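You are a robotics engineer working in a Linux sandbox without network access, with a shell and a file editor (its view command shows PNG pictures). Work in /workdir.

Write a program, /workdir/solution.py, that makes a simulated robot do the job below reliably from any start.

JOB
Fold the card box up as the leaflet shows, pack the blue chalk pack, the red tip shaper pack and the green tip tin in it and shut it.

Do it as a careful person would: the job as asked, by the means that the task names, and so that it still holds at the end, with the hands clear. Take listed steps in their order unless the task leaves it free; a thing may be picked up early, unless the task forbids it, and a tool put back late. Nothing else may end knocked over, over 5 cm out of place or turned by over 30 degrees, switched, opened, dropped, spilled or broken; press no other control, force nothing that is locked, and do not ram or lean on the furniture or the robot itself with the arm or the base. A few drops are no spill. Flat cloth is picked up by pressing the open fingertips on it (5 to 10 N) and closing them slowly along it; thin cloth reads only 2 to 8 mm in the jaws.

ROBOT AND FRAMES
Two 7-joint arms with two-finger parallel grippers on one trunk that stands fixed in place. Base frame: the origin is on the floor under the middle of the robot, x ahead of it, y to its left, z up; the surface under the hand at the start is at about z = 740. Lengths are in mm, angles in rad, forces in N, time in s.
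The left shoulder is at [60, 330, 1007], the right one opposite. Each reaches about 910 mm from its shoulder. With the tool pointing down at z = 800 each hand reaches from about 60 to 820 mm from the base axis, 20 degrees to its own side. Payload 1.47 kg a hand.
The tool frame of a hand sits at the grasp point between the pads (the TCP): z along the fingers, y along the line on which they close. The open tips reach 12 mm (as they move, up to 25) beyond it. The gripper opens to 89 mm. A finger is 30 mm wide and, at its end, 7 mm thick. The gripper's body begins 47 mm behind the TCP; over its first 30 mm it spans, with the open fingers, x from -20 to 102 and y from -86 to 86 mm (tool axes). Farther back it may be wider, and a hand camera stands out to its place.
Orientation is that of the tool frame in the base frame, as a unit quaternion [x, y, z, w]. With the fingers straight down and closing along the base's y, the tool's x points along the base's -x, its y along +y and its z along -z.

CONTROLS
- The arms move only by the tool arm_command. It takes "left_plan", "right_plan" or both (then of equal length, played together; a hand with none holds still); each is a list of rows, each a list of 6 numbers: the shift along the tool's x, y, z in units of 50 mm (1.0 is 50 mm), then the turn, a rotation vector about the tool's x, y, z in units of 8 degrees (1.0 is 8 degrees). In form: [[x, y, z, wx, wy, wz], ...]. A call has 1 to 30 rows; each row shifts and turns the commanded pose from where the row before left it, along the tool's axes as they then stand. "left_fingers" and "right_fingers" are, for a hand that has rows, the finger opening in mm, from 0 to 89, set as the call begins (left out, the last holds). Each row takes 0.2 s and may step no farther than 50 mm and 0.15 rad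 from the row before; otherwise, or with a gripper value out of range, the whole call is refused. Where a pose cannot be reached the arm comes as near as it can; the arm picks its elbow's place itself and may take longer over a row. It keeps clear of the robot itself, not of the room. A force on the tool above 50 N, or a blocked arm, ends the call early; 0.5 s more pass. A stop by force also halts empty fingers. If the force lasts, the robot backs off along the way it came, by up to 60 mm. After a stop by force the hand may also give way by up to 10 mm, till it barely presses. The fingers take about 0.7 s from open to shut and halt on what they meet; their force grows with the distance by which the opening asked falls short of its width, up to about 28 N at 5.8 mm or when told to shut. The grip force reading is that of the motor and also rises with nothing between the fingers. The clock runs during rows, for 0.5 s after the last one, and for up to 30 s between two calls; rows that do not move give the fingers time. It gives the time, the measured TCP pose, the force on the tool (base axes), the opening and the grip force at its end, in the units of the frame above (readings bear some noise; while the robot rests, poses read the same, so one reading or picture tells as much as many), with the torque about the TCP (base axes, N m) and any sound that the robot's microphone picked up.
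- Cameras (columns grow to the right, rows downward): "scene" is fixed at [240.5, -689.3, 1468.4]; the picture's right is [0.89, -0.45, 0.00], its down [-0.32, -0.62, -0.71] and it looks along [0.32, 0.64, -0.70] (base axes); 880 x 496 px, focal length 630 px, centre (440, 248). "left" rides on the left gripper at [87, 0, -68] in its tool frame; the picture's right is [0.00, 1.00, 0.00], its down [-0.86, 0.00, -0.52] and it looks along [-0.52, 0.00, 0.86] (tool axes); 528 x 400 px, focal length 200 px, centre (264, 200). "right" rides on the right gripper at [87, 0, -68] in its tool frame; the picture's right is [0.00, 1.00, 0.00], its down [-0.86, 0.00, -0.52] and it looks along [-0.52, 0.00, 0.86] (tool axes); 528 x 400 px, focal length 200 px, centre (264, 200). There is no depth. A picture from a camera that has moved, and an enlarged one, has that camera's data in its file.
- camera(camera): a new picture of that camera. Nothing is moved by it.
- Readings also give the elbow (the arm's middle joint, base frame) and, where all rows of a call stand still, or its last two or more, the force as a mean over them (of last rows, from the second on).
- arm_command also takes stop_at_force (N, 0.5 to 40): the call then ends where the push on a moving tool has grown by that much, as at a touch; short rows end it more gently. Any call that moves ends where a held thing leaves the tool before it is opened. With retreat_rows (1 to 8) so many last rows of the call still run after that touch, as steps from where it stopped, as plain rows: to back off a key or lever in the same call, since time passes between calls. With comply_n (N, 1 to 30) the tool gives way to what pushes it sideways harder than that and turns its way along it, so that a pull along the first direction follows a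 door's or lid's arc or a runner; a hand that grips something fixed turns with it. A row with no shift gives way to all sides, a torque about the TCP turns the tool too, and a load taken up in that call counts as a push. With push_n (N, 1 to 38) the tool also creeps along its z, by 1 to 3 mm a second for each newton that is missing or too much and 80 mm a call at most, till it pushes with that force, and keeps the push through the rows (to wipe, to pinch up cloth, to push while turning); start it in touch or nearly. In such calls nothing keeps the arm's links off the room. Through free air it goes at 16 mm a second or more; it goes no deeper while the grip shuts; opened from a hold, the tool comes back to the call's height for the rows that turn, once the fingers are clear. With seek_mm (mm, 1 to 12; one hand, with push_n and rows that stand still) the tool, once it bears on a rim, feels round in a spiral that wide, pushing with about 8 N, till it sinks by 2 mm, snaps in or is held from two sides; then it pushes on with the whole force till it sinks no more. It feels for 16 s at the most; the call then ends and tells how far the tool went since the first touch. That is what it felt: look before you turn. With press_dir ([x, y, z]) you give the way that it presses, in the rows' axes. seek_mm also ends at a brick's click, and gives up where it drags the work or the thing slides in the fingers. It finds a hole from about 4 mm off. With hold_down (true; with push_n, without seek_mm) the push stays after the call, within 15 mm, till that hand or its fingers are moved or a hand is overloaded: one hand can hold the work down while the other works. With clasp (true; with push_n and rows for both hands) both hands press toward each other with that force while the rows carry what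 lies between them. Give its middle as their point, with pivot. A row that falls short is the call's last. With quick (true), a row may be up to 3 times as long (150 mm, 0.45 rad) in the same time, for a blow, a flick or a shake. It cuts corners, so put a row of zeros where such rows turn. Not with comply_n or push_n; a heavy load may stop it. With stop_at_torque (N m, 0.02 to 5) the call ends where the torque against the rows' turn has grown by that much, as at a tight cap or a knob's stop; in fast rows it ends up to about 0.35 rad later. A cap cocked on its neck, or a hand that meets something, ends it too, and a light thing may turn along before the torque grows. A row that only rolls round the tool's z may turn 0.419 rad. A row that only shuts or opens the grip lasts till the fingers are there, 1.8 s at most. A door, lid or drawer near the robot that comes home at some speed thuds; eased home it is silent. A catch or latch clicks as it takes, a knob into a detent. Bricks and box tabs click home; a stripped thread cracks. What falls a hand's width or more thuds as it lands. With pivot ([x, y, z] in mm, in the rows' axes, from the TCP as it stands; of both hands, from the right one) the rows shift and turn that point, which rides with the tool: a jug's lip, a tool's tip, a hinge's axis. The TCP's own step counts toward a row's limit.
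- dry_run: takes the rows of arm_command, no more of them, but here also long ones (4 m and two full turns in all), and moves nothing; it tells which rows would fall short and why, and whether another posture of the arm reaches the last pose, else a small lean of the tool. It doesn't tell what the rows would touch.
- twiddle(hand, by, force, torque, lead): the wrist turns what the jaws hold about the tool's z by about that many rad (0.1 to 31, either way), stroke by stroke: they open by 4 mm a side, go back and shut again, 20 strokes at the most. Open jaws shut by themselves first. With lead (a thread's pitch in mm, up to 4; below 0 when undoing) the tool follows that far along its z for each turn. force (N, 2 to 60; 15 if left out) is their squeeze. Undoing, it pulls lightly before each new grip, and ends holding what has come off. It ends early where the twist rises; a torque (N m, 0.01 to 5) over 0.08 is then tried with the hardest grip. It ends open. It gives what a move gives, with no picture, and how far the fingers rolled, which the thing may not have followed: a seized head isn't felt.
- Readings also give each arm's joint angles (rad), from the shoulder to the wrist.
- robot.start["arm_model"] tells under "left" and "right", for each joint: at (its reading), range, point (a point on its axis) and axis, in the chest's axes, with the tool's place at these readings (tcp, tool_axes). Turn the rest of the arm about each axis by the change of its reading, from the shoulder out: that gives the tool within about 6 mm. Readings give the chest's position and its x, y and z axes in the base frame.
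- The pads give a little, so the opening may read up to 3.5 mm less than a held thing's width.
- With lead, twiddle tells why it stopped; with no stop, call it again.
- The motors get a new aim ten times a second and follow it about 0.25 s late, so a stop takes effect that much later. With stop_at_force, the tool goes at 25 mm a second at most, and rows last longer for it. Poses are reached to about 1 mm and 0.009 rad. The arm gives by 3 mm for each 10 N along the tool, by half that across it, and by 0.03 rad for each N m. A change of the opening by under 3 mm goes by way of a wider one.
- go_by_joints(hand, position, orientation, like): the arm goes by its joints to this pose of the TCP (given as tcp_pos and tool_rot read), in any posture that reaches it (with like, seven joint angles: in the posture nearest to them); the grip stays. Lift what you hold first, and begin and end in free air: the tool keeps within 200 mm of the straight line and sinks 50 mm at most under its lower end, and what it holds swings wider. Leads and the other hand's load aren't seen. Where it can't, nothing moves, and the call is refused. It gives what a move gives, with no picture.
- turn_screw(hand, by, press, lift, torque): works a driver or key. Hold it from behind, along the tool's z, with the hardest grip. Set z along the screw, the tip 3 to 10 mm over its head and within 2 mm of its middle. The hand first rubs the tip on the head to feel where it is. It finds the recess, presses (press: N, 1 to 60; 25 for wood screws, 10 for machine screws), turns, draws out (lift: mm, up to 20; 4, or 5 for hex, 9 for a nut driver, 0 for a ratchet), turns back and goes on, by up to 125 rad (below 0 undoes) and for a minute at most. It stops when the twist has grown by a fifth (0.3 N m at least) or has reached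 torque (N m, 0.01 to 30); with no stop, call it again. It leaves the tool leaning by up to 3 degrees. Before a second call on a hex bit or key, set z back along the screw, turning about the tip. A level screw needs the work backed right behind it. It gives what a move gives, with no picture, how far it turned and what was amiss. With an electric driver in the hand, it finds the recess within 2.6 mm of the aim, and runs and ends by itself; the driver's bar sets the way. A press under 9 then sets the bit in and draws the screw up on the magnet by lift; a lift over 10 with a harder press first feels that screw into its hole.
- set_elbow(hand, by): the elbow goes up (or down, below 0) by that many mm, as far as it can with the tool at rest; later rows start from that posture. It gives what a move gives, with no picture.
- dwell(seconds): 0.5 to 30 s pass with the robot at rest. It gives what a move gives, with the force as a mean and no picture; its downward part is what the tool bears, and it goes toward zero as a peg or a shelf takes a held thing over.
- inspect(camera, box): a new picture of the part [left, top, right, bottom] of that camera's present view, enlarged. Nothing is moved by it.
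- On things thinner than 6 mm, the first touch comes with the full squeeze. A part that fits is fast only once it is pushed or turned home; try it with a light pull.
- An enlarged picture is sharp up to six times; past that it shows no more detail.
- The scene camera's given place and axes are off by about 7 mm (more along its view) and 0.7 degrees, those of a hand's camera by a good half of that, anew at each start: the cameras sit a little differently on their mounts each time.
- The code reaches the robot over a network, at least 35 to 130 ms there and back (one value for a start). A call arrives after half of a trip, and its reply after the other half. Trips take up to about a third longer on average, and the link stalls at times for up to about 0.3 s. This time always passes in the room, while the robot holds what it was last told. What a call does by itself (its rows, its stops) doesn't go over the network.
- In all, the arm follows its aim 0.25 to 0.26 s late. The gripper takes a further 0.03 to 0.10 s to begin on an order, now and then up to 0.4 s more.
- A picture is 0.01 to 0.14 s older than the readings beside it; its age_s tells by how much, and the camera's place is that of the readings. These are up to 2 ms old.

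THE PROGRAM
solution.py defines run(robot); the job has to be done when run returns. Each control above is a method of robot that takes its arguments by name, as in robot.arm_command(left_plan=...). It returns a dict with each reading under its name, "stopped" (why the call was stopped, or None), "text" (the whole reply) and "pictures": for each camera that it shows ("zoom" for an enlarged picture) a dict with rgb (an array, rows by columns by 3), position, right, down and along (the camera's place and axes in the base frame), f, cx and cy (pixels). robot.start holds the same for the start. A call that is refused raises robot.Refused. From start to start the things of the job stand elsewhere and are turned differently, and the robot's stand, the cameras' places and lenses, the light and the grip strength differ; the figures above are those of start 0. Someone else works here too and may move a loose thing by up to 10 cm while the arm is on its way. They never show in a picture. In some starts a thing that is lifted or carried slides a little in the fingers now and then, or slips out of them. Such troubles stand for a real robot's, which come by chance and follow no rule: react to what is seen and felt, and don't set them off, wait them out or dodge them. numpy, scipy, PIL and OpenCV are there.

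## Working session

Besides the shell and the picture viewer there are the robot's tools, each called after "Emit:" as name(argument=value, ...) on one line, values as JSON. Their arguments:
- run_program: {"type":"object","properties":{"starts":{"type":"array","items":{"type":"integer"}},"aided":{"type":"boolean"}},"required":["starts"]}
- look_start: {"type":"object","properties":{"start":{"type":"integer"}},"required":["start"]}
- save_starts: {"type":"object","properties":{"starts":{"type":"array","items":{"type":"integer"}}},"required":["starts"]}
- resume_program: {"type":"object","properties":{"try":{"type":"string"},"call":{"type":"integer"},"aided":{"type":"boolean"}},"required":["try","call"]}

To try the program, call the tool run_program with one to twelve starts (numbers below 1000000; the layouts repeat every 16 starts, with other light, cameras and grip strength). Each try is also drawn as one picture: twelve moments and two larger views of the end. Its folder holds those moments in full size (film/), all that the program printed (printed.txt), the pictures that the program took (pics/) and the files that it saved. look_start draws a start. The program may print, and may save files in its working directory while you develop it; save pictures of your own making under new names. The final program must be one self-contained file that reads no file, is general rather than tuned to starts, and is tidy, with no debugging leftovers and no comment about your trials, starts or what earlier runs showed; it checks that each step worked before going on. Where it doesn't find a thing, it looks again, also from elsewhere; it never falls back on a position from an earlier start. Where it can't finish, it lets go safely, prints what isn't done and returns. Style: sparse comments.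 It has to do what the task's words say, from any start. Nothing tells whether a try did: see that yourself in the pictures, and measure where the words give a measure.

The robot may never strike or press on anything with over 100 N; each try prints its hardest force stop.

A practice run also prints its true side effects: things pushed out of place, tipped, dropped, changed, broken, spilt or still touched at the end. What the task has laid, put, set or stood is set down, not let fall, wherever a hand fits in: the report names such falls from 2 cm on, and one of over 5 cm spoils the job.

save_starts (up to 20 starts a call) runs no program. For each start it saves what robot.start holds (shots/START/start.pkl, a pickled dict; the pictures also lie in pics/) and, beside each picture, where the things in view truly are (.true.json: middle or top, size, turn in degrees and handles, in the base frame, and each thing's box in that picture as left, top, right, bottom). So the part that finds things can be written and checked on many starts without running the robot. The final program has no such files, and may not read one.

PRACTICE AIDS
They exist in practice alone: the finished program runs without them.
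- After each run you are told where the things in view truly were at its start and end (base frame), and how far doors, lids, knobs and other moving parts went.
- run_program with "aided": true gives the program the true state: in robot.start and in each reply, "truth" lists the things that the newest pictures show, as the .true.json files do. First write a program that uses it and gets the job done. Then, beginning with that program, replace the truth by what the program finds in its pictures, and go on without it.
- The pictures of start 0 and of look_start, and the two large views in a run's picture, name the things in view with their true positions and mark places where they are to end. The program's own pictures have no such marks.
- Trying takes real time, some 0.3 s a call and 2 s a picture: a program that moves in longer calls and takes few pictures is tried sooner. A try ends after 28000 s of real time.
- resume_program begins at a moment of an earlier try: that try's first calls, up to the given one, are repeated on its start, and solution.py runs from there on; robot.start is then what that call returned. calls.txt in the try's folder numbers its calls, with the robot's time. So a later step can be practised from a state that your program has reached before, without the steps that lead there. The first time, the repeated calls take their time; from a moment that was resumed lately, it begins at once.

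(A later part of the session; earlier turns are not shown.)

```bash
cd /workdir; for f in e6 e8 e9_ok e10 t1 mont; do echo "--- $f"; cat dev/$f.py; done; ls runs; ls runs/038 runs/038/*; ls shots/11 shots/11/*
```

```text
--- e6
def grip(d,h,P=(20,38),lean=(0.5,0.85),deg=24):
    d.setbox();hold(d,h,(h*P[0],P[1]),ori(V,A(h*lean[0],lean[1],0),deg),32)
def swap(d,h):
    home(d,[-h]);unhold(d,h);home(d,[h])
def run(robot):
    d=Dev(robot);d.setbox()
    home(d)
    edge=find_edge(d,1,350);home(d,[1])
    drag(d,(edge+42,10,-91),{1:(108,88),-1:(-108,88)})
    d.setbox();home(d);d.log('dragged');d.pic('scene')
    grip(d,-1);fold_side(d,1,edge);swap(d,-1)
    grip(d,1);fold_side(d,-1,edge);fold_ear(d,-1,-1);nudge(d,-1);swap(d,1)
    grip(d,-1);fold_ear(d,1,-1);nudge(d,1);d.pic('scene')
    shove(d,-1,70);unhold(d,-1);grip(d,-1)
    d.pic('scene');d.pic('left');d.setbox();d.show=('LS','RS','LFE','RFE','FW','WT','IW')
    fold_front(d,1)
    d.pic('right')
    swap(d,-1);d.log('end')
    d.pic('scene')
--- e8
def run(robot):
    d=Dev(robot);d.pic('scene');d.setbox();d.show=('LBE','RBE','BW','LID','LW','RW','FL');d.V=2
    home(d)
    for h in (1,-1):
        pinch_front(d,-h);d.setbox();held=d.pose(-h)
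        d.go({-h:(held[0]-Z*3,held[1])},loaded=True)
        fold_ear(d,h,1);home(d,[h])
        if h==1: unpinch(d,-1);home(d,[-1]);d.pic('scene');d.setbox()
    raise_lid(d,-1,held)
    unpinch(d,1);home(d);d.pic('scene');d.setbox();d.log('up')
--- e9_ok
def run(robot):
    d=Dev(robot);d.pic('scene');d.setbox();d.show=('BW','LID','LW','RW','FL');d.V=1
    home(d)
    L=Lid(96,33,23)
    pinch_lid(d,-1,L);wrap_wing(d,1,L);d.pic('scene');d.pic('right');leave_wing(d,1,L);d.pic('scene')
    unpinch_lid(d,-1,L);home(d);d.pic('scene');d.log('one')
    pinch_lid(d,1,L);wrap_wing(d,-1,L);unpinch_lid(d,1,L)
    wrap_flap(d,1,L);d.pic('scene')
    leave_wing(d,-1,L);home(d);d.pic('scene');d.log('all')
--- e10
def run(robot):
    d=Dev(robot);d.pic('scene');d.setbox((472,4,np.radians(-92)));d.show=('BW','LID','LW','RW','FL')
    L=Lid(96,33,23)
    bend_flap(d,1,L);leave_wing(d,-1,L);home(d);d.pic('scene');d.setbox()
    close_lid(d,-1);home(d);d.pic('scene');d.log('end')
--- t1
import pickle,json,glob,time,sys
exec(open('src/a_arms.py').read()+open('src/b_sight.py').read())
np.set_printoptions(precision=1,suppress=True,linewidth=200)
def draw(view,rgb,solids,k=2):
    im=cv2.resize(rgb,None,fx=k,fy=k,interpolation=cv2.INTER_CUBIC)
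    im[cv2.resize((~view.open).astype(np.uint8),None,fx=k,fy=k,interpolation=0)>0,2]=120
    for s in solids:
        q=(view.project(s)+.5)*k-.5;n=len(q)//2
        cv2.polylines(im,[(q[n:]*16).astype(np.int32)],True,(255,0,255),1,cv2.LINE_AA,4)
    return im
if __name__=='__main__':
  for i in range(int(sys.argv[1]),int(sys.argv[2])):
    s=pickle.load(open(f'shots/{i}/start.pkl','rb'));T={}
    for f in glob.glob(f'shots/{i}/pics/*.true.json'):
        for t in json.load(open(f))['things']: T[t['name']]=t
    class R: start=s
    A=Arms(R);t0=time.time()
    views=[View(n,p,np.zeros(6),hand=None if n=='scene' else (A.measured(1 if n=='right' else -1),s[n+'_grip_width'])) for n,p in s['pictures'].items()]
    b=find_blank(views);t1=time.time();tb=T['card box'];true=vec(-tb['centre'][1],tb['centre'][0],tb['yaw']+90)
    e=lambda b:vec(b['u']-true[0],b['v']-true[1],wrap(b['yaw']-true[2]))
    c,q=fit_rim(views,b,dict(u=30,v=30,yaw=10),calibrate=True)
    print(i,e(b),e(c),round(q,2),'t %.1f %.1f'%(t1-t0,time.time()-t1),[v.fix for v in views][1:],np.round([v.cast for v in views],2).tolist()[1:])
    if i==3:cv2.imwrite('view/t1.png',np.hstack([draw(v,s['pictures'][v.name]['rgb'],box_solids(c)) for v in views if v.name!='scene'])[...,::-1])
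--- mont
import sys
from PIL import Image
out=sys.argv[1]; n=int(sys.argv[2]); W=int(sys.argv[3])
ims=[Image.open(f).convert('RGB') for f in sys.argv[4:]]
ims=[im.resize((W,im.height*W//im.width),Image.LANCZOS) for im in ims]
H=max(im.height for im in ims)
M=Image.new('RGB',(W*n,H*((len(ims)+n-1)//n)))
for i,im in enumerate(ims): M.paste(im,((i%n)*W,(i//n)*H))
M.save(out)
002_start13
003_start13
004_start13
005_start13
006_start13
007_start13
008_start13
009_start13
010_start13
011_start13
012_start14
013_start11
014_start11
015_start11
016_start11
017_start11
018_start11
019_start11
020_start11
021_start11
022_start11
023_start11
024_start11
025_start11
026_start11
027_start11
028_start11
029_start11
030_start11
031_start11
032_start11
033_start11
034_start11
035_start11
036_start11
037_start11
038_start11
shots/11/start.pkl

shots/11:
pics
start.pkl

shots/11/pics:
000_left.json
000_left.png
000_left.true.json
000_right.json
000_right.png
000_right.true.json
000_scene.json
000_scene.png
000_scene.true.jsonls: cannot access 'runs/038': No such file or directory
ls: cannot access 'runs/038/*': No such file or directory
```

View /workdir/start0/pics/000_scene.png

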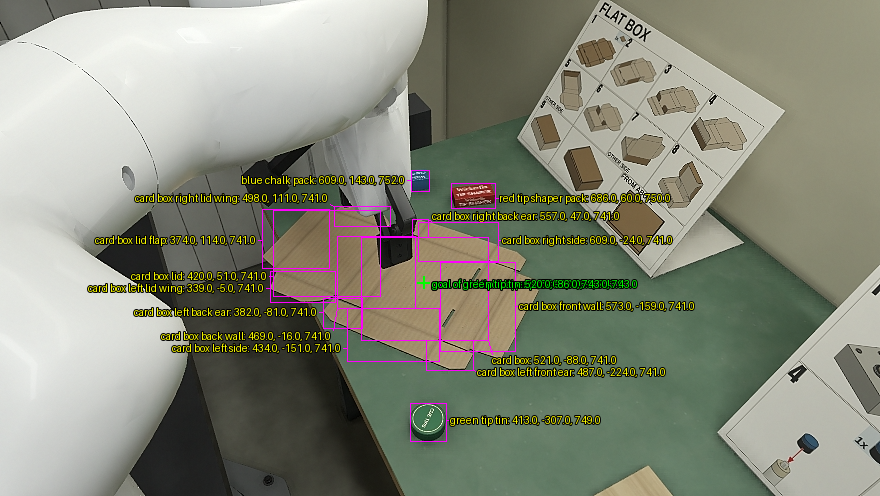

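```bash
cd /workdir; ls runs/038_start11 runs/038_start11/film; cat runs/038_start11/printed.txt | cut -c1-220; echo; cat runs/027_start11/printed.txt | cut -c1-200; echo; cat dev/e7.py; cat runs/031_start11/printed.txt | cut -c1-200
```

```text
runs/038_start11:
calls.txt
film
film.png
pics
printed.txt
solution.py
v01_scene.pkl
v01_scene.png
v02_scene.pkl
v02_scene.png
v03_left.pkl
v03_left.png
v04_scene.pkl
v04_scene.png

runs/038_start11/film:
00_464s.png
01_467s.png
02_467s.png
03_488s.png
04_488s.png
05_515s.png
06_515s.png
07_548s.png
08_548s.png
09_550s.png
10_550s.png
11_550s.png
474s flap: R(33,125,176) F(-0,3,3) w0 E4/0 | BW=44 LID=23 LW=172 RW=99 FL=104 b(-8,-4,2,-93,t0)
481s off: R(141,143,217) F(0,0,-0) w0 E5/0 | BW=46 LID=21 LW=172 RW=99 FL=60 b(-7,-0,2,-92,t0)
482s open: L(-79,125,119) F(0,-0,0) w85 | BW=45 LID=19 LW=104 RW=99 FL=60 b(-6,1,1,-92,t0)
484s left: L(-169,136,146) F(0,0,0) w85 | BW=45 LID=19 LW=104 RW=99 FL=60 b(-6,1,1,-92,t0)
498s set: R(-40,-90,50) F(0,-0,-0) w60 L(-69,188,87) F(-1,1,-0) w72 | BW=45 LID=19 LW=104 RW=99 FL=60 b(-0,1,1,-92,t0)
501s 0: L(-70,116,94) F(0,-0,-0) w72 | BW=76 LID=24 LW=104 FL=60 b(-1,2,2,-92,t0)
503s 30: L(-69,80,92) F(-0,1,0) w72 | BW=91 LID=33 LW=103 FL=60 b(-1,2,5,-92,t3)
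504s 45: L(-68,62,84) F(0,2,0) w72 | BW=91 LID=51 LW=103 RW=99 FL=60 b(-0,3,7,-92,t4)
506s 62: L(-69,53,71) F(-1,2,1) w72 | BW=91 LID=63 LW=103 RW=99 FL=60 b(-1,1,1,-92,t0)
509s flap-72: R(-0,-81,88) F(0,-2,-0) w30 | BW=90 LID=60 LW=103 RW=99 FL=73 b(0,0,2,-90,t0)
510s flap-62: R(0,-74,82) F(-0,-4,-1) w30 | BW=90 LID=60 LW=103 RW=99 FL=87 b(-0,2,1,-88,t0)
511s flap-49: R(1,-64,74) F(2,-3,-2) w30 | BW=91 LID=60 LW=103 RW=99 FL=102 b(-0,5,2,-86,t0)
513s roll26: L(-69,47,69) F(-1,3,4) w72 | BW=91 LID=71 LW=103 RW=99 FL=108 b(-1,9,1,-82,t0)
515s roll15: L(-70,42,64) F(-0,2,5) w72 E3/0 | BW=89 LID=85 LW=103 RW=99 FL=93 b(-4,15,1,-78,t0)
516s off: R(-0,-96,80) F(-0,0,-0) w30 | BW=88 LID=89 LW=103 RW=99 FL=90 b(-1,10,1,-77,t0)
517s 90: L(-68,36,61) F(-0,1,13) w73 E5/1 | BW=87 LID=96 LW=103 RW=99 FL=84 b(-1,10,1,-77,t0)
521s press: R(0,-40,71) F(0,-1,1) w0 E9/0 STOP row 11 (right hand): the force on the tool changed by as mu | BW=87 LID=96 LW=103 RW=99 FL=84 b(-1,10,1,-77,t0)
529s free: L(-168,35,120) F(0,0,-0) w72 | BW=87 LID=96 LW=103 RW=99 FL=84 b(-1,10,1,-77,t0)
531s free: R(-1,-39,135) F(-0,0,-0) w0 | BW=87 LID=96 LW=103 RW=99 FL=84 b(-1,10,1,-77,t0)
541s later: | BW=87 LID=96 LW=103 RW=99 FL=84 b(-1,10,1,-77,t0)
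550s end: | LID=96 LW=103 RW=99 FL=84 b(-1,10,1,-77,t0)

q 1 [ 2.3  0.3 -2.   2.3  0.3  1.   0.1]
  reset [-1.5 -1.5  1.2  2.2  1.3  1.8 -0.6] [75.0, -37.9, 1050.9]
q -1 [ 1.5 -0.2 -1.1  2.3 -0.3  0.9  0.5]
  reset [ 1.9 -0.9 -1.3  2.3 -0.9  1.3  1. ] [178.5, 520.2, 1203.0]
273s pinch: L(-65,-63,46) F(-0,0,-0) w10 | LBE=-45 RBE=-45 b(-0,1,2,-91,t0)
290s ear: R(57,43,34) F(-1,-0,0) w0 | LBE=-45 RBE=151 b(1,1,2,-91,t0)
294s back: R(64,93,89) F(1,-0,0) w0 | LBE=-45 RBE=89 b(1,1,2,-91,t0)
q 1 [-1.4 -1.5  1.2  2.2  1.3  1.8 -0.6]
  reset [-1.4 -1.5  1.2  2.2  1.3  1.8 -0.6] [71.0, -39.2, 1050.8]
q -1 [ 1.9 -0.9 -1.4  2.3 -0.9  1.3  1. ]
  reset [ 1.9 -0.8 -1.4  2.3 -0.8  1.2  0.9] [167.7, 506.8, 1221.1]
311s pinch: R(65,-64,46) F(-1,-0,-0) w10 | LBE=-45 RBE=89 b(0,0,2,-91,t0)
327s ear: L(-58,45,33) F(1,1,-0) w0 | LBE=150 RBE=89 b(-2,-1,2,-91,t0)
330s back: L(-66,93,90) F(1,-0,0) w0 | LBE=88 RBE=89 b(-2,-1,2,-91,t0)
q -1 [ 1.9 -0.8 -1.3  2.3 -0.8  1.2  0.9]
  reset [ 1.8 -0.7 -1.4  2.3 -0.8  1.2  0.9] [157.6, 492.7, 1237.9]
336s beside: L(-168,175,104) F(0,-0,-1) w0 | LBE=88 RBE=89 b(-2,-1,1,-91,t0)
337s tilt: R(64,-76,47) F(0,1,-1) w10 | LBE=88 RBE=89 b(-1,-3,18,-91,t14)
340s under: L(-109,175,37) F(-2,1,-1) w0 | LBE=88 RBE=89 b(0,-2,19,-92,t14)
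342s down: L(-101,162,71) F(-3,0,-3) w0 R(66,-64,48) F(3,1,3) w10 E2/2 | LBE=88 RBE=89 BW=34 LID=9 LW=5 b(3,4,8,-94,t3)
344s lid: L(-93,130,107) F(-6,1,-1) w0 | LBE=88 RBE=89 BW=57 LID=9 LW=6 b(2,3,12,-94,t6)
346s lid: L(-90,80,125) F(-2,0,-0) w0 | LBE=89 RBE=89 BW=87 LID=7 LW=4 b(-1,-0,13,-92,t7)
348s lid: L(-92,37,122) F(-0,4,1) w0 | LBE=90 BW=91 LID=39 LW=2 b(-6,-4,11,-89,t6)
357s back: L(-91,169,109) F(0,1,1) w0 E3/1 | LBE=88 RBE=89 BW=48 LID=20 b(-5,-2,10,-91,t6)
359s out: L(-181,170,145) F(1,-0,-0) w0 | LBE=88 RBE=89 BW=48 b(-5,-2,10,-91,t6)
q 1 [-1.4 -1.3  1.2  2.2  1.2  1.7 -0.5]
  reset [-1.4 -1.5  1.2  2.2  1.2  1.8 -0.6] [71.0, -34.6, 1058.2]
q -1 [ 1.8 -0.6 -1.3  2.3 -0.6  1.1  0.8]
  reset [ 1.8 -0.5 -1.3  2.3 -0.6  1.   0.7] [132.5, 448.8, 1269.0]
368s up: | LBE=88 RBE=89 BW=46 LID=19 b(0,0,1,-92,t0)

def run(robot):
    d=Dev(robot);d.pic('right');d.setbox();d.show=('LS','RS','LFE','RFE','FW','WT','IW')
    h=1;O=lambda t:ori(U*h,-V,t);R=O(15)
    d.go({h:[at(A(0,-66,70),R,TIP)]*3},w={h:0},tag='above')
    d.go({h:at(A(0,-62,53),R,TIP)},tag='near')
    for z in (47,44,41,38,35,32):
        d.go({h:at(A(0,-62,z),R,TIP)},tag=f'z{z}',loaded=True)
    d.go({h:at(A(0,-66,70),R,TIP)},tag='off',loaded=True)
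    d.pic('right','c')
    home(d,[1]);unhold(d,-1);home(d,[-1]);d.log('free');d.pic('scene')
380s over: L(-60,142,144) F(0,-0,0) w80 | BW=46 LID=19 b(0,0,1,-92,t0)
384s pinched: L(-61,143,143) F(0,0,-0) w3 | BW=47 LID=20 b(0,0,1,-92,t0)
391s fwd: R(129,109,124) F(1,7,-4) w0 E4/1 | BW=48 LID=19 RW=28 b(-6,-9,5,-97,t2)
392s 90: R(115,108,125) F(5,4,-2) w0 E5/1 | BW=47 LID=19 RW=71 b(-7,-5,3,-95,t1)
394s 135: R(88,118,120) F(6,-1,2) w0 | BW=42 LID=24 RW=145 b(-6,-0,2,-92,t1)
398s out: R(151,105,126) F(-0,0,-0) w0 | BW=46 LID=21 RW=82 b(0,0,2,-92,t0)
402s 90: R(109,131,114) F(2,-1,-0) w44 | BW=47 LID=20 RW=95 b(-1,-0,2,-92,t0)
404s 135: R(78,131,114) F(-0,-2,1) w44 | BW=47 LID=20 RW=142 b(-0,1,2,-92,t0)
405s squeeze: R(76,129,116) F(-4,-4,1) w8 E4/0 | BW=46 LID=21 RW=172 b(4,0,2,-92,t0)
415s open: R(80,126,117) F(0,1,-1) w85 E4/1 | BW=47 LID=20 RW=103 b(0,0,2,-92,t0)
417s left: R(167,134,147) F(-0,0,0) w85 | BW=47 LID=20 RW=103 b(0,0,2,-92,t0)
425s one: | BW=47 LID=20 RW=103 b(0,0,1,-92,t0)
432s over: R(61,143,143) F(-0,1,-0) w80 | BW=47 LID=20 RW=103 b(0,0,1,-92,t0)
434s pinched: R(60,143,144) F(-0,0,1) w3 | BW=47 LID=20 RW=103 b(1,0,2,-92,t0)
442s fwd: L(-129,107,124) F(-2,7,-2) w0 | BW=47 LID=20 LW=31 RW=103 b(6,-10,5,-87,t2)
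444s 90: L(-115,106,124) F(-5,4,-2) w0 E5/1 | BW=47 LID=19 LW=70 RW=103 b(7,-6,3,-89,t1)
446s 135: L(-90,115,121) F(-5,-2,1) w0 E4/0 | BW=44 LID=23 LW=137 RW=103 b(7,0,2,-92,t0)
450s out: L(-153,104,125) F(-0,-0,-1) w0 | BW=46 LID=21 LW=77 RW=103 b(1,-1,1,-92,t0)
453s 90: L(-108,131,116) F(-1,0,-0) w44 E3/0 | BW=47 LID=20 LW=94 RW=103 b(2,0,2,-92,t0)
455s 135: L(-77,130,115) F(-2,-2,0) w44 | BW=46 LID=21 LW=139 RW=103 b(1,0,2,-92,t0)
457s squeeze: L(-76,128,117) F(3,-3,0) w8 E6/1 | BW=46 LID=21 LW=172 RW=103 b(-3,-1,2,-92,t0)
473s fwd: R(33,138,199) F(1,4,0) w0 | BW=47 LID=20 LW=172 RW=100 FL=55 b(-8,-2,2,-94,t0)
474s 90: R(33,129,185) F(1,3,2) w0 | BW=44 LID=23 LW=172 RW=100 FL=86 b(-8,-3,2,-93,t0)
476s 135: R(32,130,160) F(1,-2,5) w0 E5/0 | BW=41 LID=26 LW=172 RW=100 FL=140 b(-7,-3,6,-91,t2)
481s out: R(30,145,223) F(0,-0,-1) w0 E4/0 | BW=43 LID=23 LW=172 RW=100 FL=79 b(-6,-3,4,-91,t1)
485s 90: R(34,155,171) F(0,0,2) w45 | BW=44 LID=22 LW=172 RW=100 FL=94 b(-6,-2,3,-91,t1)
487s 135: R(34,143,141) F(-0,-2,1) w45 | BW=42 LID=25 LW=172 RW=100 FL=136 b(-7,-1,4,-91,t2)
488s squeeze: R(35,141,143) F(1,-5,1) w24 E3/1 | BW=42 LID=25 LW=172 RW=100 FL=146 b(-4,1,5,-89,t2)
498s open: R(36,137,145) F(0,1,0) w85 | BW=43 LID=23 LW=172 RW=100 FL=88 b(-1,-0,4,-89,t1)
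499s left: R(165,158,201) F(0,-0,-0) w85 | BW=44 LID=22 LW=172 RW=100 FL=88 b(0,0,3,-89,t1)
501s open: L(-78,124,119) F(-0,0,-1) w85 | BW=45 LID=20 LW=104 RW=100 FL=88 b(1,1,1,-90,t0)
502s left: L(-166,136,147) F(1,1,0) w84 | BW=45 LID=20 LW=104 RW=100 FL=88 b(1,1,1,-90,t0)
506s all: | LID=20 LW=104 RW=100 FL=88 b(1,1,1,-90,t0)
```

```bash
cd /workdir; for r in 020 021 022 023 024 025; do echo "== $r"; cut -c1-190 runs/${r}_start11/printed.txt | head -60; done
```

```text
== 020
12s press: R(110,90,27) F(-0,-5,14) w0 E7/0 L(-109,89,27) F(-2,-6,14) w0 E4/0 |  b(1,1,2,-78,t0)
15s drag: R(107,-17,27) F(1,6,14) w0 E5/1 L(-107,28,27) F(-1,5,15) w0 E6/1 |  b(-12,-76,1,-88,t0)
16s up: R(107,-23,96) F(-1,0,-0) w0 E13/1 L(-107,22,97) F(1,0,0) w0 E12/1 |  b(-13,-80,2,-88,t0)
18s dragged: |  b(0,0,2,-88,t0)
39s lift: R(74,-4,32) F(14,-2,6) w83 E11/1 | RS=37 b(-3,2,1,-90,t0)
59s press: R(68,-19,35) F(2,-5,17) w0 E13/1 | RS=159 RFE=-70 RBE=-70 b(-2,3,1,-90,t0)
62s side: R(114,-21,82) F(-1,-0,0) w0 E8/1 | RS=84 RFE=-33 RBE=-33 b(-2,3,1,-90,t0)
86s lift: L(-84,-5,21) F(1,1,1) w80 E23/8 STOP row 7 (left hand): the held thing left the tool; the comman | RS=84 RFE=-33 RBE=-33 b(2,3,1,-89,t0)
104s press: L(-66,-20,26) F(-10,-9,22) w0 E21/0 | RS=84 RBE=-33 b(1,4,1,-89,t0)
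108s side: L(-113,-22,82) F(1,-0,-0) w0 E9/0 | RS=84 RFE=-33 RBE=-33 b(1,4,1,-88,t0)
116s ear: L(-58,-44,34) F(0,-0,-0) w0 | RS=84 RBE=-33 b(1,4,1,-88,t0)
119s back: L(-66,-95,90) F(0,1,-0) w0 | RS=84 RBE=-33 b(1,4,1,-88,t0)
122s nudge: L(-98,-15,51) F(1,0,-0) w0 | RS=84 RFE=-32 RBE=-33 b(1,4,1,-88,t0)
124s nudged: L(-118,-15,93) F(-1,-0,-0) w0 | RS=84 RFE=-32 RBE=-33 b(1,4,1,-88,t0)
148s ear: R(56,-43,33) F(-1,-0,-0) w0 | RS=82 RFE=144 RBE=-33 b(1,1,1,-89,t0)
150s back: R(66,-94,90) F(-1,0,0) w0 | RS=80 RFE=73 RBE=-32 b(1,1,1,-89,t0)
154s nudge: R(101,-15,48) F(7,-0,4) w0 | RS=92 RFE=73 RBE=-32 b(1,1,1,-89,t0)
155s nudged: R(114,-16,94) F(-1,-0,1) w0 E4/0 | RS=84 RFE=73 RBE=-32 b(1,1,1,-89,t0)
162s under: R(1,-162,-8) F(0,-1,-0) w0 | RS=84 RFE=73 FW=2 b(0,0,1,-89,t0)
167s 70: R(-0,-109,86) F(-0,-1,1) w0 | RS=80 RFE=85 FW=70 WT=7 IW=6 b(1,1,1,-88,t0)
168s open: R(1,-116,68) F(0,-1,-0) w38 | RS=80 RFE=86 FW=75 WT=6 IW=5 b(1,1,1,-88,t0)
170s wall: R(-0,-80,62) F(1,-5,5) w39 E3/0 | RS=80 RFE=148 FW=98 WT=14 IW=10 b(1,1,1,-88,t0)
171s roll45: R(-0,-80,62) F(2,-4,4) w39 E10/10 [right hand out of reach, approached as far as the arm can: row 1 (row 1: the arm would meet the robot's body; short by 3.0 mm and 0.087 rad)] 
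172s roll35: R(-0,-80,62) F(1,-4,5) w39 E17/20 [right hand out of reach, approached as far as the arm can: row 1 (row 1: the arm would meet the robot's body; short by 3.0 mm and 0.087 rad)] 
173s roll25: R(-0,-79,62) F(0,-6,4) w39 E24/30 [right hand out of reach, approached as far as the arm can: row 1 (row 1: the arm would meet the robot's body; short by 4.0 mm and 0.087 rad)] 
174s roll12: R(-0,-79,62) F(1,-5,5) w39 E34/43 [right hand out of reach, approached as far as the arm can: row 1 (row 1: the arm would meet the robot's body; short by 4.0 mm and 0.07 rad)] |
175s close: R(-0,-80,65) F(0,-4,9) w18 E35/55 [right hand out of reach, approached as far as the arm can: row 1 (row 1: the arm would meet the robot's body; short by 3.0 mm and 0.052 rad)] |
176s squeeze: R(-1,-80,63) F(0,-5,6) w0 E33/55 | RS=80 RFE=149 FW=98 WT=8 IW=2 b(1,1,1,-88,t0)
178s open: R(-1,-95,61) F(-0,-1,0) w30 E15/26 [right hand out of reach, approached as far as the arm can: row 5 (row 5: the arm would meet the robot's body; short by 4.0 mm and 0.122 rad)] |
178s front: | RS=80 RFE=88 FW=83 WT=4 IW=2 b(1,1,1,-88,t0)
181s None: R(68,-62,131) F(-2,-0,-1) w30 E142/76 [right hand out of reach, approached as far as the arm can: row 7 (row 7: the arm would meet the robot's body; short by 6.0 mm and 0.052 rad)
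187s end: | RS=80 RFE=87 FW=54 WT=2 b(-1,-2,1,-88,t0)
== 021
edge 348.0
23s press: R(110,91,27) F(3,-5,14) w0 E3/0 L(-108,89,27) F(-4,-6,15) w0 E5/0 |  b(0,0,2,-78,t0)
27s drag: R(97,-65,27) F(2,6,13) w0 E6/1 L(-114,-18,27) F(-1,6,14) w0 E7/1 |  b(-23,-123,1,-90,t0)
29s up: R(95,-69,99) F(0,0,1) w0 E9/1 L(-116,-23,98) F(0,0,-0) w0 E10/1 |  b(-24,-126,2,-90,t0)
30s dragged: |  b(0,0,2,-90,t0)
42s under: R(103,-78,20) F(-0,0,0) w80 |  b(1,1,1,-90,t0)
46s scoop: R(48,-77,62) F(3,-2,2) w80 | RS=114 RFE=3 b(0,1,1,-90,t0)
48s left: R(100,-78,105) F(-0,0,0) w80 | RS=56 b(0,1,1,-90,t0)
60s press: R(66,-15,36) F(6,-5,20) w0 E15/0 | RS=161 RFE=-78 RBE=-78 b(0,2,1,-90,t0)
67s press: R(66,-15,36) F(6,-4,20) w0 | RS=161 RFE=-79 RBE=-79 b(0,2,1,-90,t0)
72s side: R(114,-15,89) F(-0,0,-1) w0 | RS=82 RFE=-45 RBE=-45 b(0,2,1,-90,t0)
88s under: L(-103,-82,20) F(-1,-0,-1) w80 | RS=82 RBE=-45 b(-1,0,1,-90,t0)
92s scoop: L(-48,-81,60) F(-5,-1,-0) w81 | LS=114 RS=84 LFE=6 RBE=-45 b(-1,1,1,-89,t0)
94s left: L(-99,-80,108) F(-0,-0,-0) w80 | LS=57 RS=84 RFE=-45 RBE=-45 b(-1,1,1,-89,t0)
106s press: L(-68,-13,35) F(-5,-7,21) w0 E14/0 | LS=161 RS=84 LFE=-78 LBE=-78 RBE=-45 b(-1,2,1,-89,t0)
113s press: L(-68,-13,35) F(-7,-4,20) w0 | LS=161 RS=84 LFE=-79 LBE=-79 RBE=-45 b(-1,2,1,-89,t0)
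118s side: L(-115,-15,90) F(1,0,1) w0 | LS=82 RS=84 LFE=-45 RFE=-45 LBE=-45 RBE=-45 b(-1,2,1,-89,t0)
132s ear: L(-57,-43,33) F(1,0,1) w0 | LS=88 RS=84 LFE=146 LBE=-45 RBE=-45 b(-2,3,1,-89,t0)
135s back: L(-64,-93,90) F(0,-0,1) w0 | LS=87 RS=84 LFE=86 LBE=-45 RBE=-45 b(-2,3,1,-89,t0)
138s nudge: L(-102,-16,49) F(-7,0,1) w0 E3/0 | LS=92 RS=84 LFE=86 RFE=-45 LBE=-45 RBE=-45 b(-2,3,1,-89,t0)
140s nudged: L(-115,-14,95) F(1,1,-0) w0 | LS=92 RS=84 LFE=86 RFE=-45 LBE=-45 RBE=-45 b(-2,3,1,-89,t0)
168s ear: R(56,-44,33) F(-1,-0,-0) w0 | LS=92 RS=89 LFE=86 RFE=145 LBE=-45 RBE=-45 b(1,2,1,-89,t0)
171s back: R(66,-93,90) F(-0,-0,0) w0 | LS=92 RS=88 LFE=86 RFE=85 LBE=-45 RBE=-45 b(1,2,1,-89,t0)
174s nudge: R(101,-15,48) F(3,-1,2) w0 | LS=92 RS=92 LFE=86 RFE=85 LBE=-45 RBE=-45 b(1,3,1,-89,t0)
176s nudged: R(114,-15,95) F(-0,-1,-1) w0 E3/0 | LS=92 RS=92 LFE=86 RFE=85 LBE=-45 RBE=-45 b(1,3,1,-89,t0)
178s shove: L(-19,118,30) F(-2,-13,33) w0 E4/1 | LS=92 RS=92 LFE=85 RFE=84 LBE=-45 RBE=-45 b(4,67,1,-92,t0)
196s under: R(0,-130,19) F(-0,1,0) w80 | LS=92 RS=92 LFE=85 RFE=84 b(1,1,1,-92,t0)
202s scoop: R(-1,-44,111) F(0,-2,-2) w80 | LS=90 RS=89 LFE=89 RFE=89 FW=80 WT=7 IW=6 b(1,2,1,-91,t0)
209s left: R(-0,-132,124) F(0,0,0) w80 | LS=90 RS=89 LFE=86 RFE=86 FW=43 b(1,2,1,-92,t0)
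[-0.483, -0.503, 1.531, 2.548, 0.087, 0.379, 2.635] [-37.2, -217.3, 1265.5]
214s 90: R(0,-106,88) F(1,-2,-0) w45 | LS=90 RS=89 LFE=89 RFE=89 FW=84 WT=4 IW=3 b(1,3,1,-92,t0)
216s 45: R(-1,-78,84) F(-1,-3,3) w45 | LS=90 RS=89 LFE=90 RFE=90 FW=91 WT=20 IW=13 b(1,3,1,-92,t0)
218s wall: R(-1,-63,66) F(0,-2,3) w45 E3/1 | LS=90 RS=89 LFE=90 RFE=90 FW=91 WT=54 IW=13 b(1,3,1,-92,t0)
219s roll33: R(-1,-64,61) F(0,0,3) w37 E5/1 STOP row 2 (right hand): the held thing left the tool; the comma | LS=90 RS=89 LFE=90 RFE=89 FW=88 WT=73 IW=9 b(2,3,1,-91,t0)
221s roll28: R(-1,-63,52) F(-0,0,4) w36 | LS=90 RS=90 LFE=90 RFE=90 FW=90 WT=96 IW=8 b(2,3,1,-91,t0)
222s roll18: R(-1,-58,46) F(0,0,6) w36 E3/0 | LS=90 RS=90 LFE=90 RFE=90 FW=90 WT=98 IW=24 b(2,3,1,-91,t0)
223s roll8: R(-1,-52,40) F(-0,1,3) w36 | LS=90 RS=90 LFE=90 RFE=90 FW=91 WT=98 IW=35 b(2,3,1,-91,t0)
225s close: R(-1,-55,40) F(1,9,6) w21 E9/1 | LS=90 RS=90 LFE=90 RFE=90 FW=88 WT=97 IW=60 b(2,3,1,-92,t0)
227s squeeze: R(-1,-56,40) F(-1,10,4) w21 E9/1 | LS=90 RS=90 LFE=90 RFE=90 FW=88 WT=95 IW=63 b(2,3,1,-92,t0)
228s open: R(-1,-55,41) F(0,3,2) w30 | LS=90 RS=90 LFE=90 RFE=90 FW=88 WT=96 IW=53 b(2,3,1,-92,t0)
229s None: R(-2,-56,61) F(1,2,1) w30 E19/0 [right hand out of reach, approached as far as the arm can: row 1 (row 1: the arm would meet the other arm; short by 18.0 mm and 0.0 rad)] | LS=90 
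229s front: [right hand out of reach, approached as far as the arm can: row 1 (row 1: the arm would meet the other arm; short by 18.0 mm and 0.0 rad)] | LS=90 RS=90 LFE=89 RFE=89 FW=82 WT=80
237s end: | LS=90 RS=90 LFE=87 RFE=87 FW=51 WT=55 IW=32 b(1,1,1,-91,t0)
== 022
219s start: R(-7,-24,32) F(0,1,1) w0 L(-25,44,30) F(-4,-3,31) w0 | LS=92 RS=92 LFE=88 RFE=84 b(0,0,1,-90,t0)
21.5
221s up1: R(-7,-24,34) F(0,0,-1) w0 | LS=92 RS=92 LFE=88 RFE=84 b(0,0,1,-90,t0)
222s up2: R(-8,-24,36) F(0,-0,0) w0 | LS=92 RS=92 LFE=88 RFE=84 b(0,1,1,-90,t0)
222s up3: R(-7,-23,37) F(1,1,-0) w0 | LS=92 RS=92 LFE=88 RFE=84 b(0,1,1,-90,t0)
223s up4: R(-7,-24,40) F(-0,0,0) w0 | LS=92 RS=92 LFE=88 RFE=84 b(0,1,1,-90,t0)
224s up5: R(-7,-24,42) F(0,-1,1) w0 | LS=92 RS=92 LFE=88 RFE=84 b(0,1,1,-90,t0)
225s up6: R(-8,-24,44) F(1,-1,0) w0 | LS=92 RS=92 LFE=88 RFE=84 b(0,1,1,-90,t0)
22.3
== 023
184s shove: L(-21,118,30) F(-1,-6,14) w0 | LS=92 RS=92 LFE=88 RFE=84 b(2,57,1,-91,t0)
198s under: R(-1,-132,20) F(-0,-0,-1) w80 | LS=92 RS=92 LFE=88 RFE=84 b(-0,1,1,-91,t0)
205s scoop: R(-1,-44,110) F(-0,-2,-0) w80 | LS=92 RS=89 LFE=89 RFE=89 FW=80 WT=6 IW=6 b(1,3,1,-91,t0)
211s left: R(1,-131,124) F(1,-1,0) w80 | LS=92 RS=89 LFE=88 RFE=86 FW=43 b(1,3,1,-91,t0)
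220s wall: R(-1,-63,64) F(1,-2,3) w45 | LS=92 RS=89 LFE=90 RFE=90 FW=91 WT=57 IW=13 b(1,4,1,-91,t0)
221s roll33: R(-1,-64,58) F(-1,0,4) w37 E3/0 | LS=92 RS=89 LFE=90 RFE=89 FW=86 WT=79 IW=11 b(1,4,1,-91,t0)
222s roll28: R(-1,-62,50) F(-1,0,4) w37 | LS=92 RS=90 LFE=90 RFE=90 FW=88 WT=97 IW=11 b(1,4,1,-91,t0)
223s roll18: R(-1,-56,45) F(-1,1,6) w37 E3/0 | LS=92 RS=90 LFE=90 RFE=90 FW=88 WT=98 IW=25 b(1,4,1,-91,t0)
225s roll8: R(-1,-51,41) F(-0,0,4) w37 E4/0 | LS=92 RS=90 LFE=90 RFE=90 FW=88 WT=98 IW=35 b(1,4,1,-91,t0)
226s close: R(-1,-54,40) F(0,3,8) w21 E7/1 | LS=92 RS=90 LFE=90 RFE=90 FW=88 WT=98 IW=60 b(1,4,1,-91,t0)
228s squeeze: R(-1,-55,40) F(1,4,7) w21 E7/1 | LS=92 RS=90 LFE=90 RFE=90 FW=88 WT=94 IW=64 b(1,4,1,-91,t0)
229s up1: R(-1,-55,40) F(-1,8,0) w21 E5/1 | LS=92 RS=90 LFE=90 RFE=90 FW=88 WT=93 IW=66 b(2,4,1,-91,t0)
230s up2: R(-1,-55,42) F(-2,9,-3) w19 E5/1 | LS=92 RS=90 LFE=90 RFE=90 FW=88 WT=88 IW=74 b(2,4,2,-91,t1)
231s up3: R(-1,-56,44) F(-2,6,-3) w17 E4/1 | LS=92 RS=90 LFE=90 RFE=90 FW=88 WT=79 IW=88 b(2,4,3,-91,t2)
232s up4: R(-1,-57,45) F(-2,6,-3) w14 E3/0 | LS=92 RS=90 LFE=90 RFE=90 FW=89 WT=73 IW=98 b(2,4,4,-91,t2)
232s up5: R(-1,-58,48) F(-2,5,-5) w11 E3/0 | LS=92 RS=90 LFE=90 RFE=90 FW=90 WT=70 IW=106 b(2,4,5,-91,t3)
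15.6
== 024
234s down1: R(-1,-63,44) F(-2,5,-7) w9 | LS=92 RS=90 LFE=90 RFE=90 FW=90 WT=70 IW=110 b(1,0,3,-91,t1)
234s down2: R(-1,-64,42) F(-1,3,-3) w9 | LS=92 RS=90 LFE=90 RFE=90 FW=90 WT=71 IW=109 b(1,0,2,-91,t0)
235s down3: R(-1,-64,41) F(1,1,0) w9 E5/1 | LS=92 RS=90 LFE=90 RFE=90 FW=90 WT=72 IW=109 b(1,0,1,-91,t0)
236s down4: R(-1,-64,41) F(3,-0,8) w9 E8/1 | LS=92 RS=90 LFE=90 RFE=90 FW=90 WT=72 IW=109 b(1,0,1,-91,t0)
237s down5: R(-1,-64,41) F(3,-2,14) w9 E11/1 | LS=92 RS=90 LFE=90 RFE=90 FW=90 WT=72 IW=108 b(1,0,1,-91,t0)
238s down6: R(-1,-64,41) F(6,-6,23) w9 E14/0 | LS=92 RS=90 LFE=90 RFE=90 FW=90 WT=72 IW=108 b(1,0,1,-91,t0)
time_s: 237.9
left_tcp_pos: [522.4, 23.2, 769.5]
left_tool_rot: [0.979, -0.013, -0.17, 0.111]
left_ft_force: [-4.5, 1.4, 29.9]
left_still pressing with: 32
left_wrist_torque: [-0.09, -0.06, 0.03]
left_grip_width: 0.0
left_grasp_force: 20.9
left_joint angles: [0.967, 0.836, -0.674, 1.588, 0.864, 1.279, -0.058]
left_elbow: [225.1, 148.1, 1170.4]
right_tcp_pos: [413.5, 2.2, 781.3]
right_tool_rot: [-0.703, 0.711, 0.004, -0.002]
right_ft_force: [-6.0, -6.1, 22.8]
right_wrist_torque: [0.02, 0.21, 0.12]
right_grip_width: 9.0
right_grasp_force: 24.7
right_joint angles: [1.682, 0.607, -0.967, 2.129, 0.735, 0.791, 1.824]
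right_elbow: [82.0, -136.3, 1229.9]
right joints allow a turn about the tool's z of: [1.396, -6.109]
chest position: [-1.1, -0.2, 1007.0]
chest axes: [[1.0, 0.0, 0.0011], [0.0, 1.0, 0.0001], [-0.0011, -0.0001, 1.0]]
240s open: R(-1,-63,41) F(0,-0,0) w24 | LS=92 RS=90 LFE=90 RFE=90 FW=90 WT=75 IW=104 b(1,0,1,-91,t0)
242s off: R(-1,-79,86) F(1,-1,-0) w24 E11/0 | LS=92 RS=90 LFE=90 RFE=90 FW=90 WT=75 IW=104 b(1,0,1,-91,t0)
== 025
243s above: R(-1,-72,94) F(0,-0,0) w0 | LS=92 RS=90 LFE=90 RFE=90 FW=90 WT=76 IW=103 b(0,0,1,-91,t0)
244s near: R(0,-69,76) F(1,0,-0) w0 | LS=92 RS=90 LFE=90 RFE=90 FW=90 WT=76 IW=103 b(0,0,1,-91,t0)
245s z47: R(0,-70,70) F(-1,-0,-0) w0 | LS=92 RS=90 LFE=90 RFE=90 FW=90 WT=76 IW=103 b(0,0,1,-91,t0)
246s z44: R(0,-70,70) F(2,-1,8) w0 [heard: click, click] | LS=92 RS=90 LFE=90 RFE=90 FW=90 WT=81 IW=98 b(0,0,1,-91,t0)
247s z41: R(0,-69,70) F(4,-3,14) w0 E5/0 | LS=92 RS=90 LFE=90 RFE=90 FW=91 WT=81 IW=98 b(0,0,1,-91,t0)
247s z38: R(0,-69,70) F(6,-8,22) w0 E8/0 | LS=92 RS=90 LFE=91 RFE=91 FW=91 WT=81 IW=98 b(0,0,1,-91,t0)
248s z35: R(0,-69,70) F(8,-10,30) w0 E11/0 | LS=92 RS=90 LFE=91 RFE=91 FW=91 WT=81 IW=98 b(0,0,1,-91,t0)
249s z32: R(-0,-69,69) F(10,-10,35) w0 E14/0 | LS=92 RS=90 LFE=91 RFE=91 FW=91 WT=84 IW=96 b(0,0,1,-91,t0)
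250s off: R(1,-75,92) F(0,-0,-0) w0 E4/0 | LS=92 RS=90 LFE=90 RFE=90 FW=89 WT=84 IW=95 b(0,0,1,-91,t0)
258s free: | LS=92 RS=90 LFE=90 RFE=90 FW=89 WT=84 IW=95 b(-3,-4,1,-91,t0)
```

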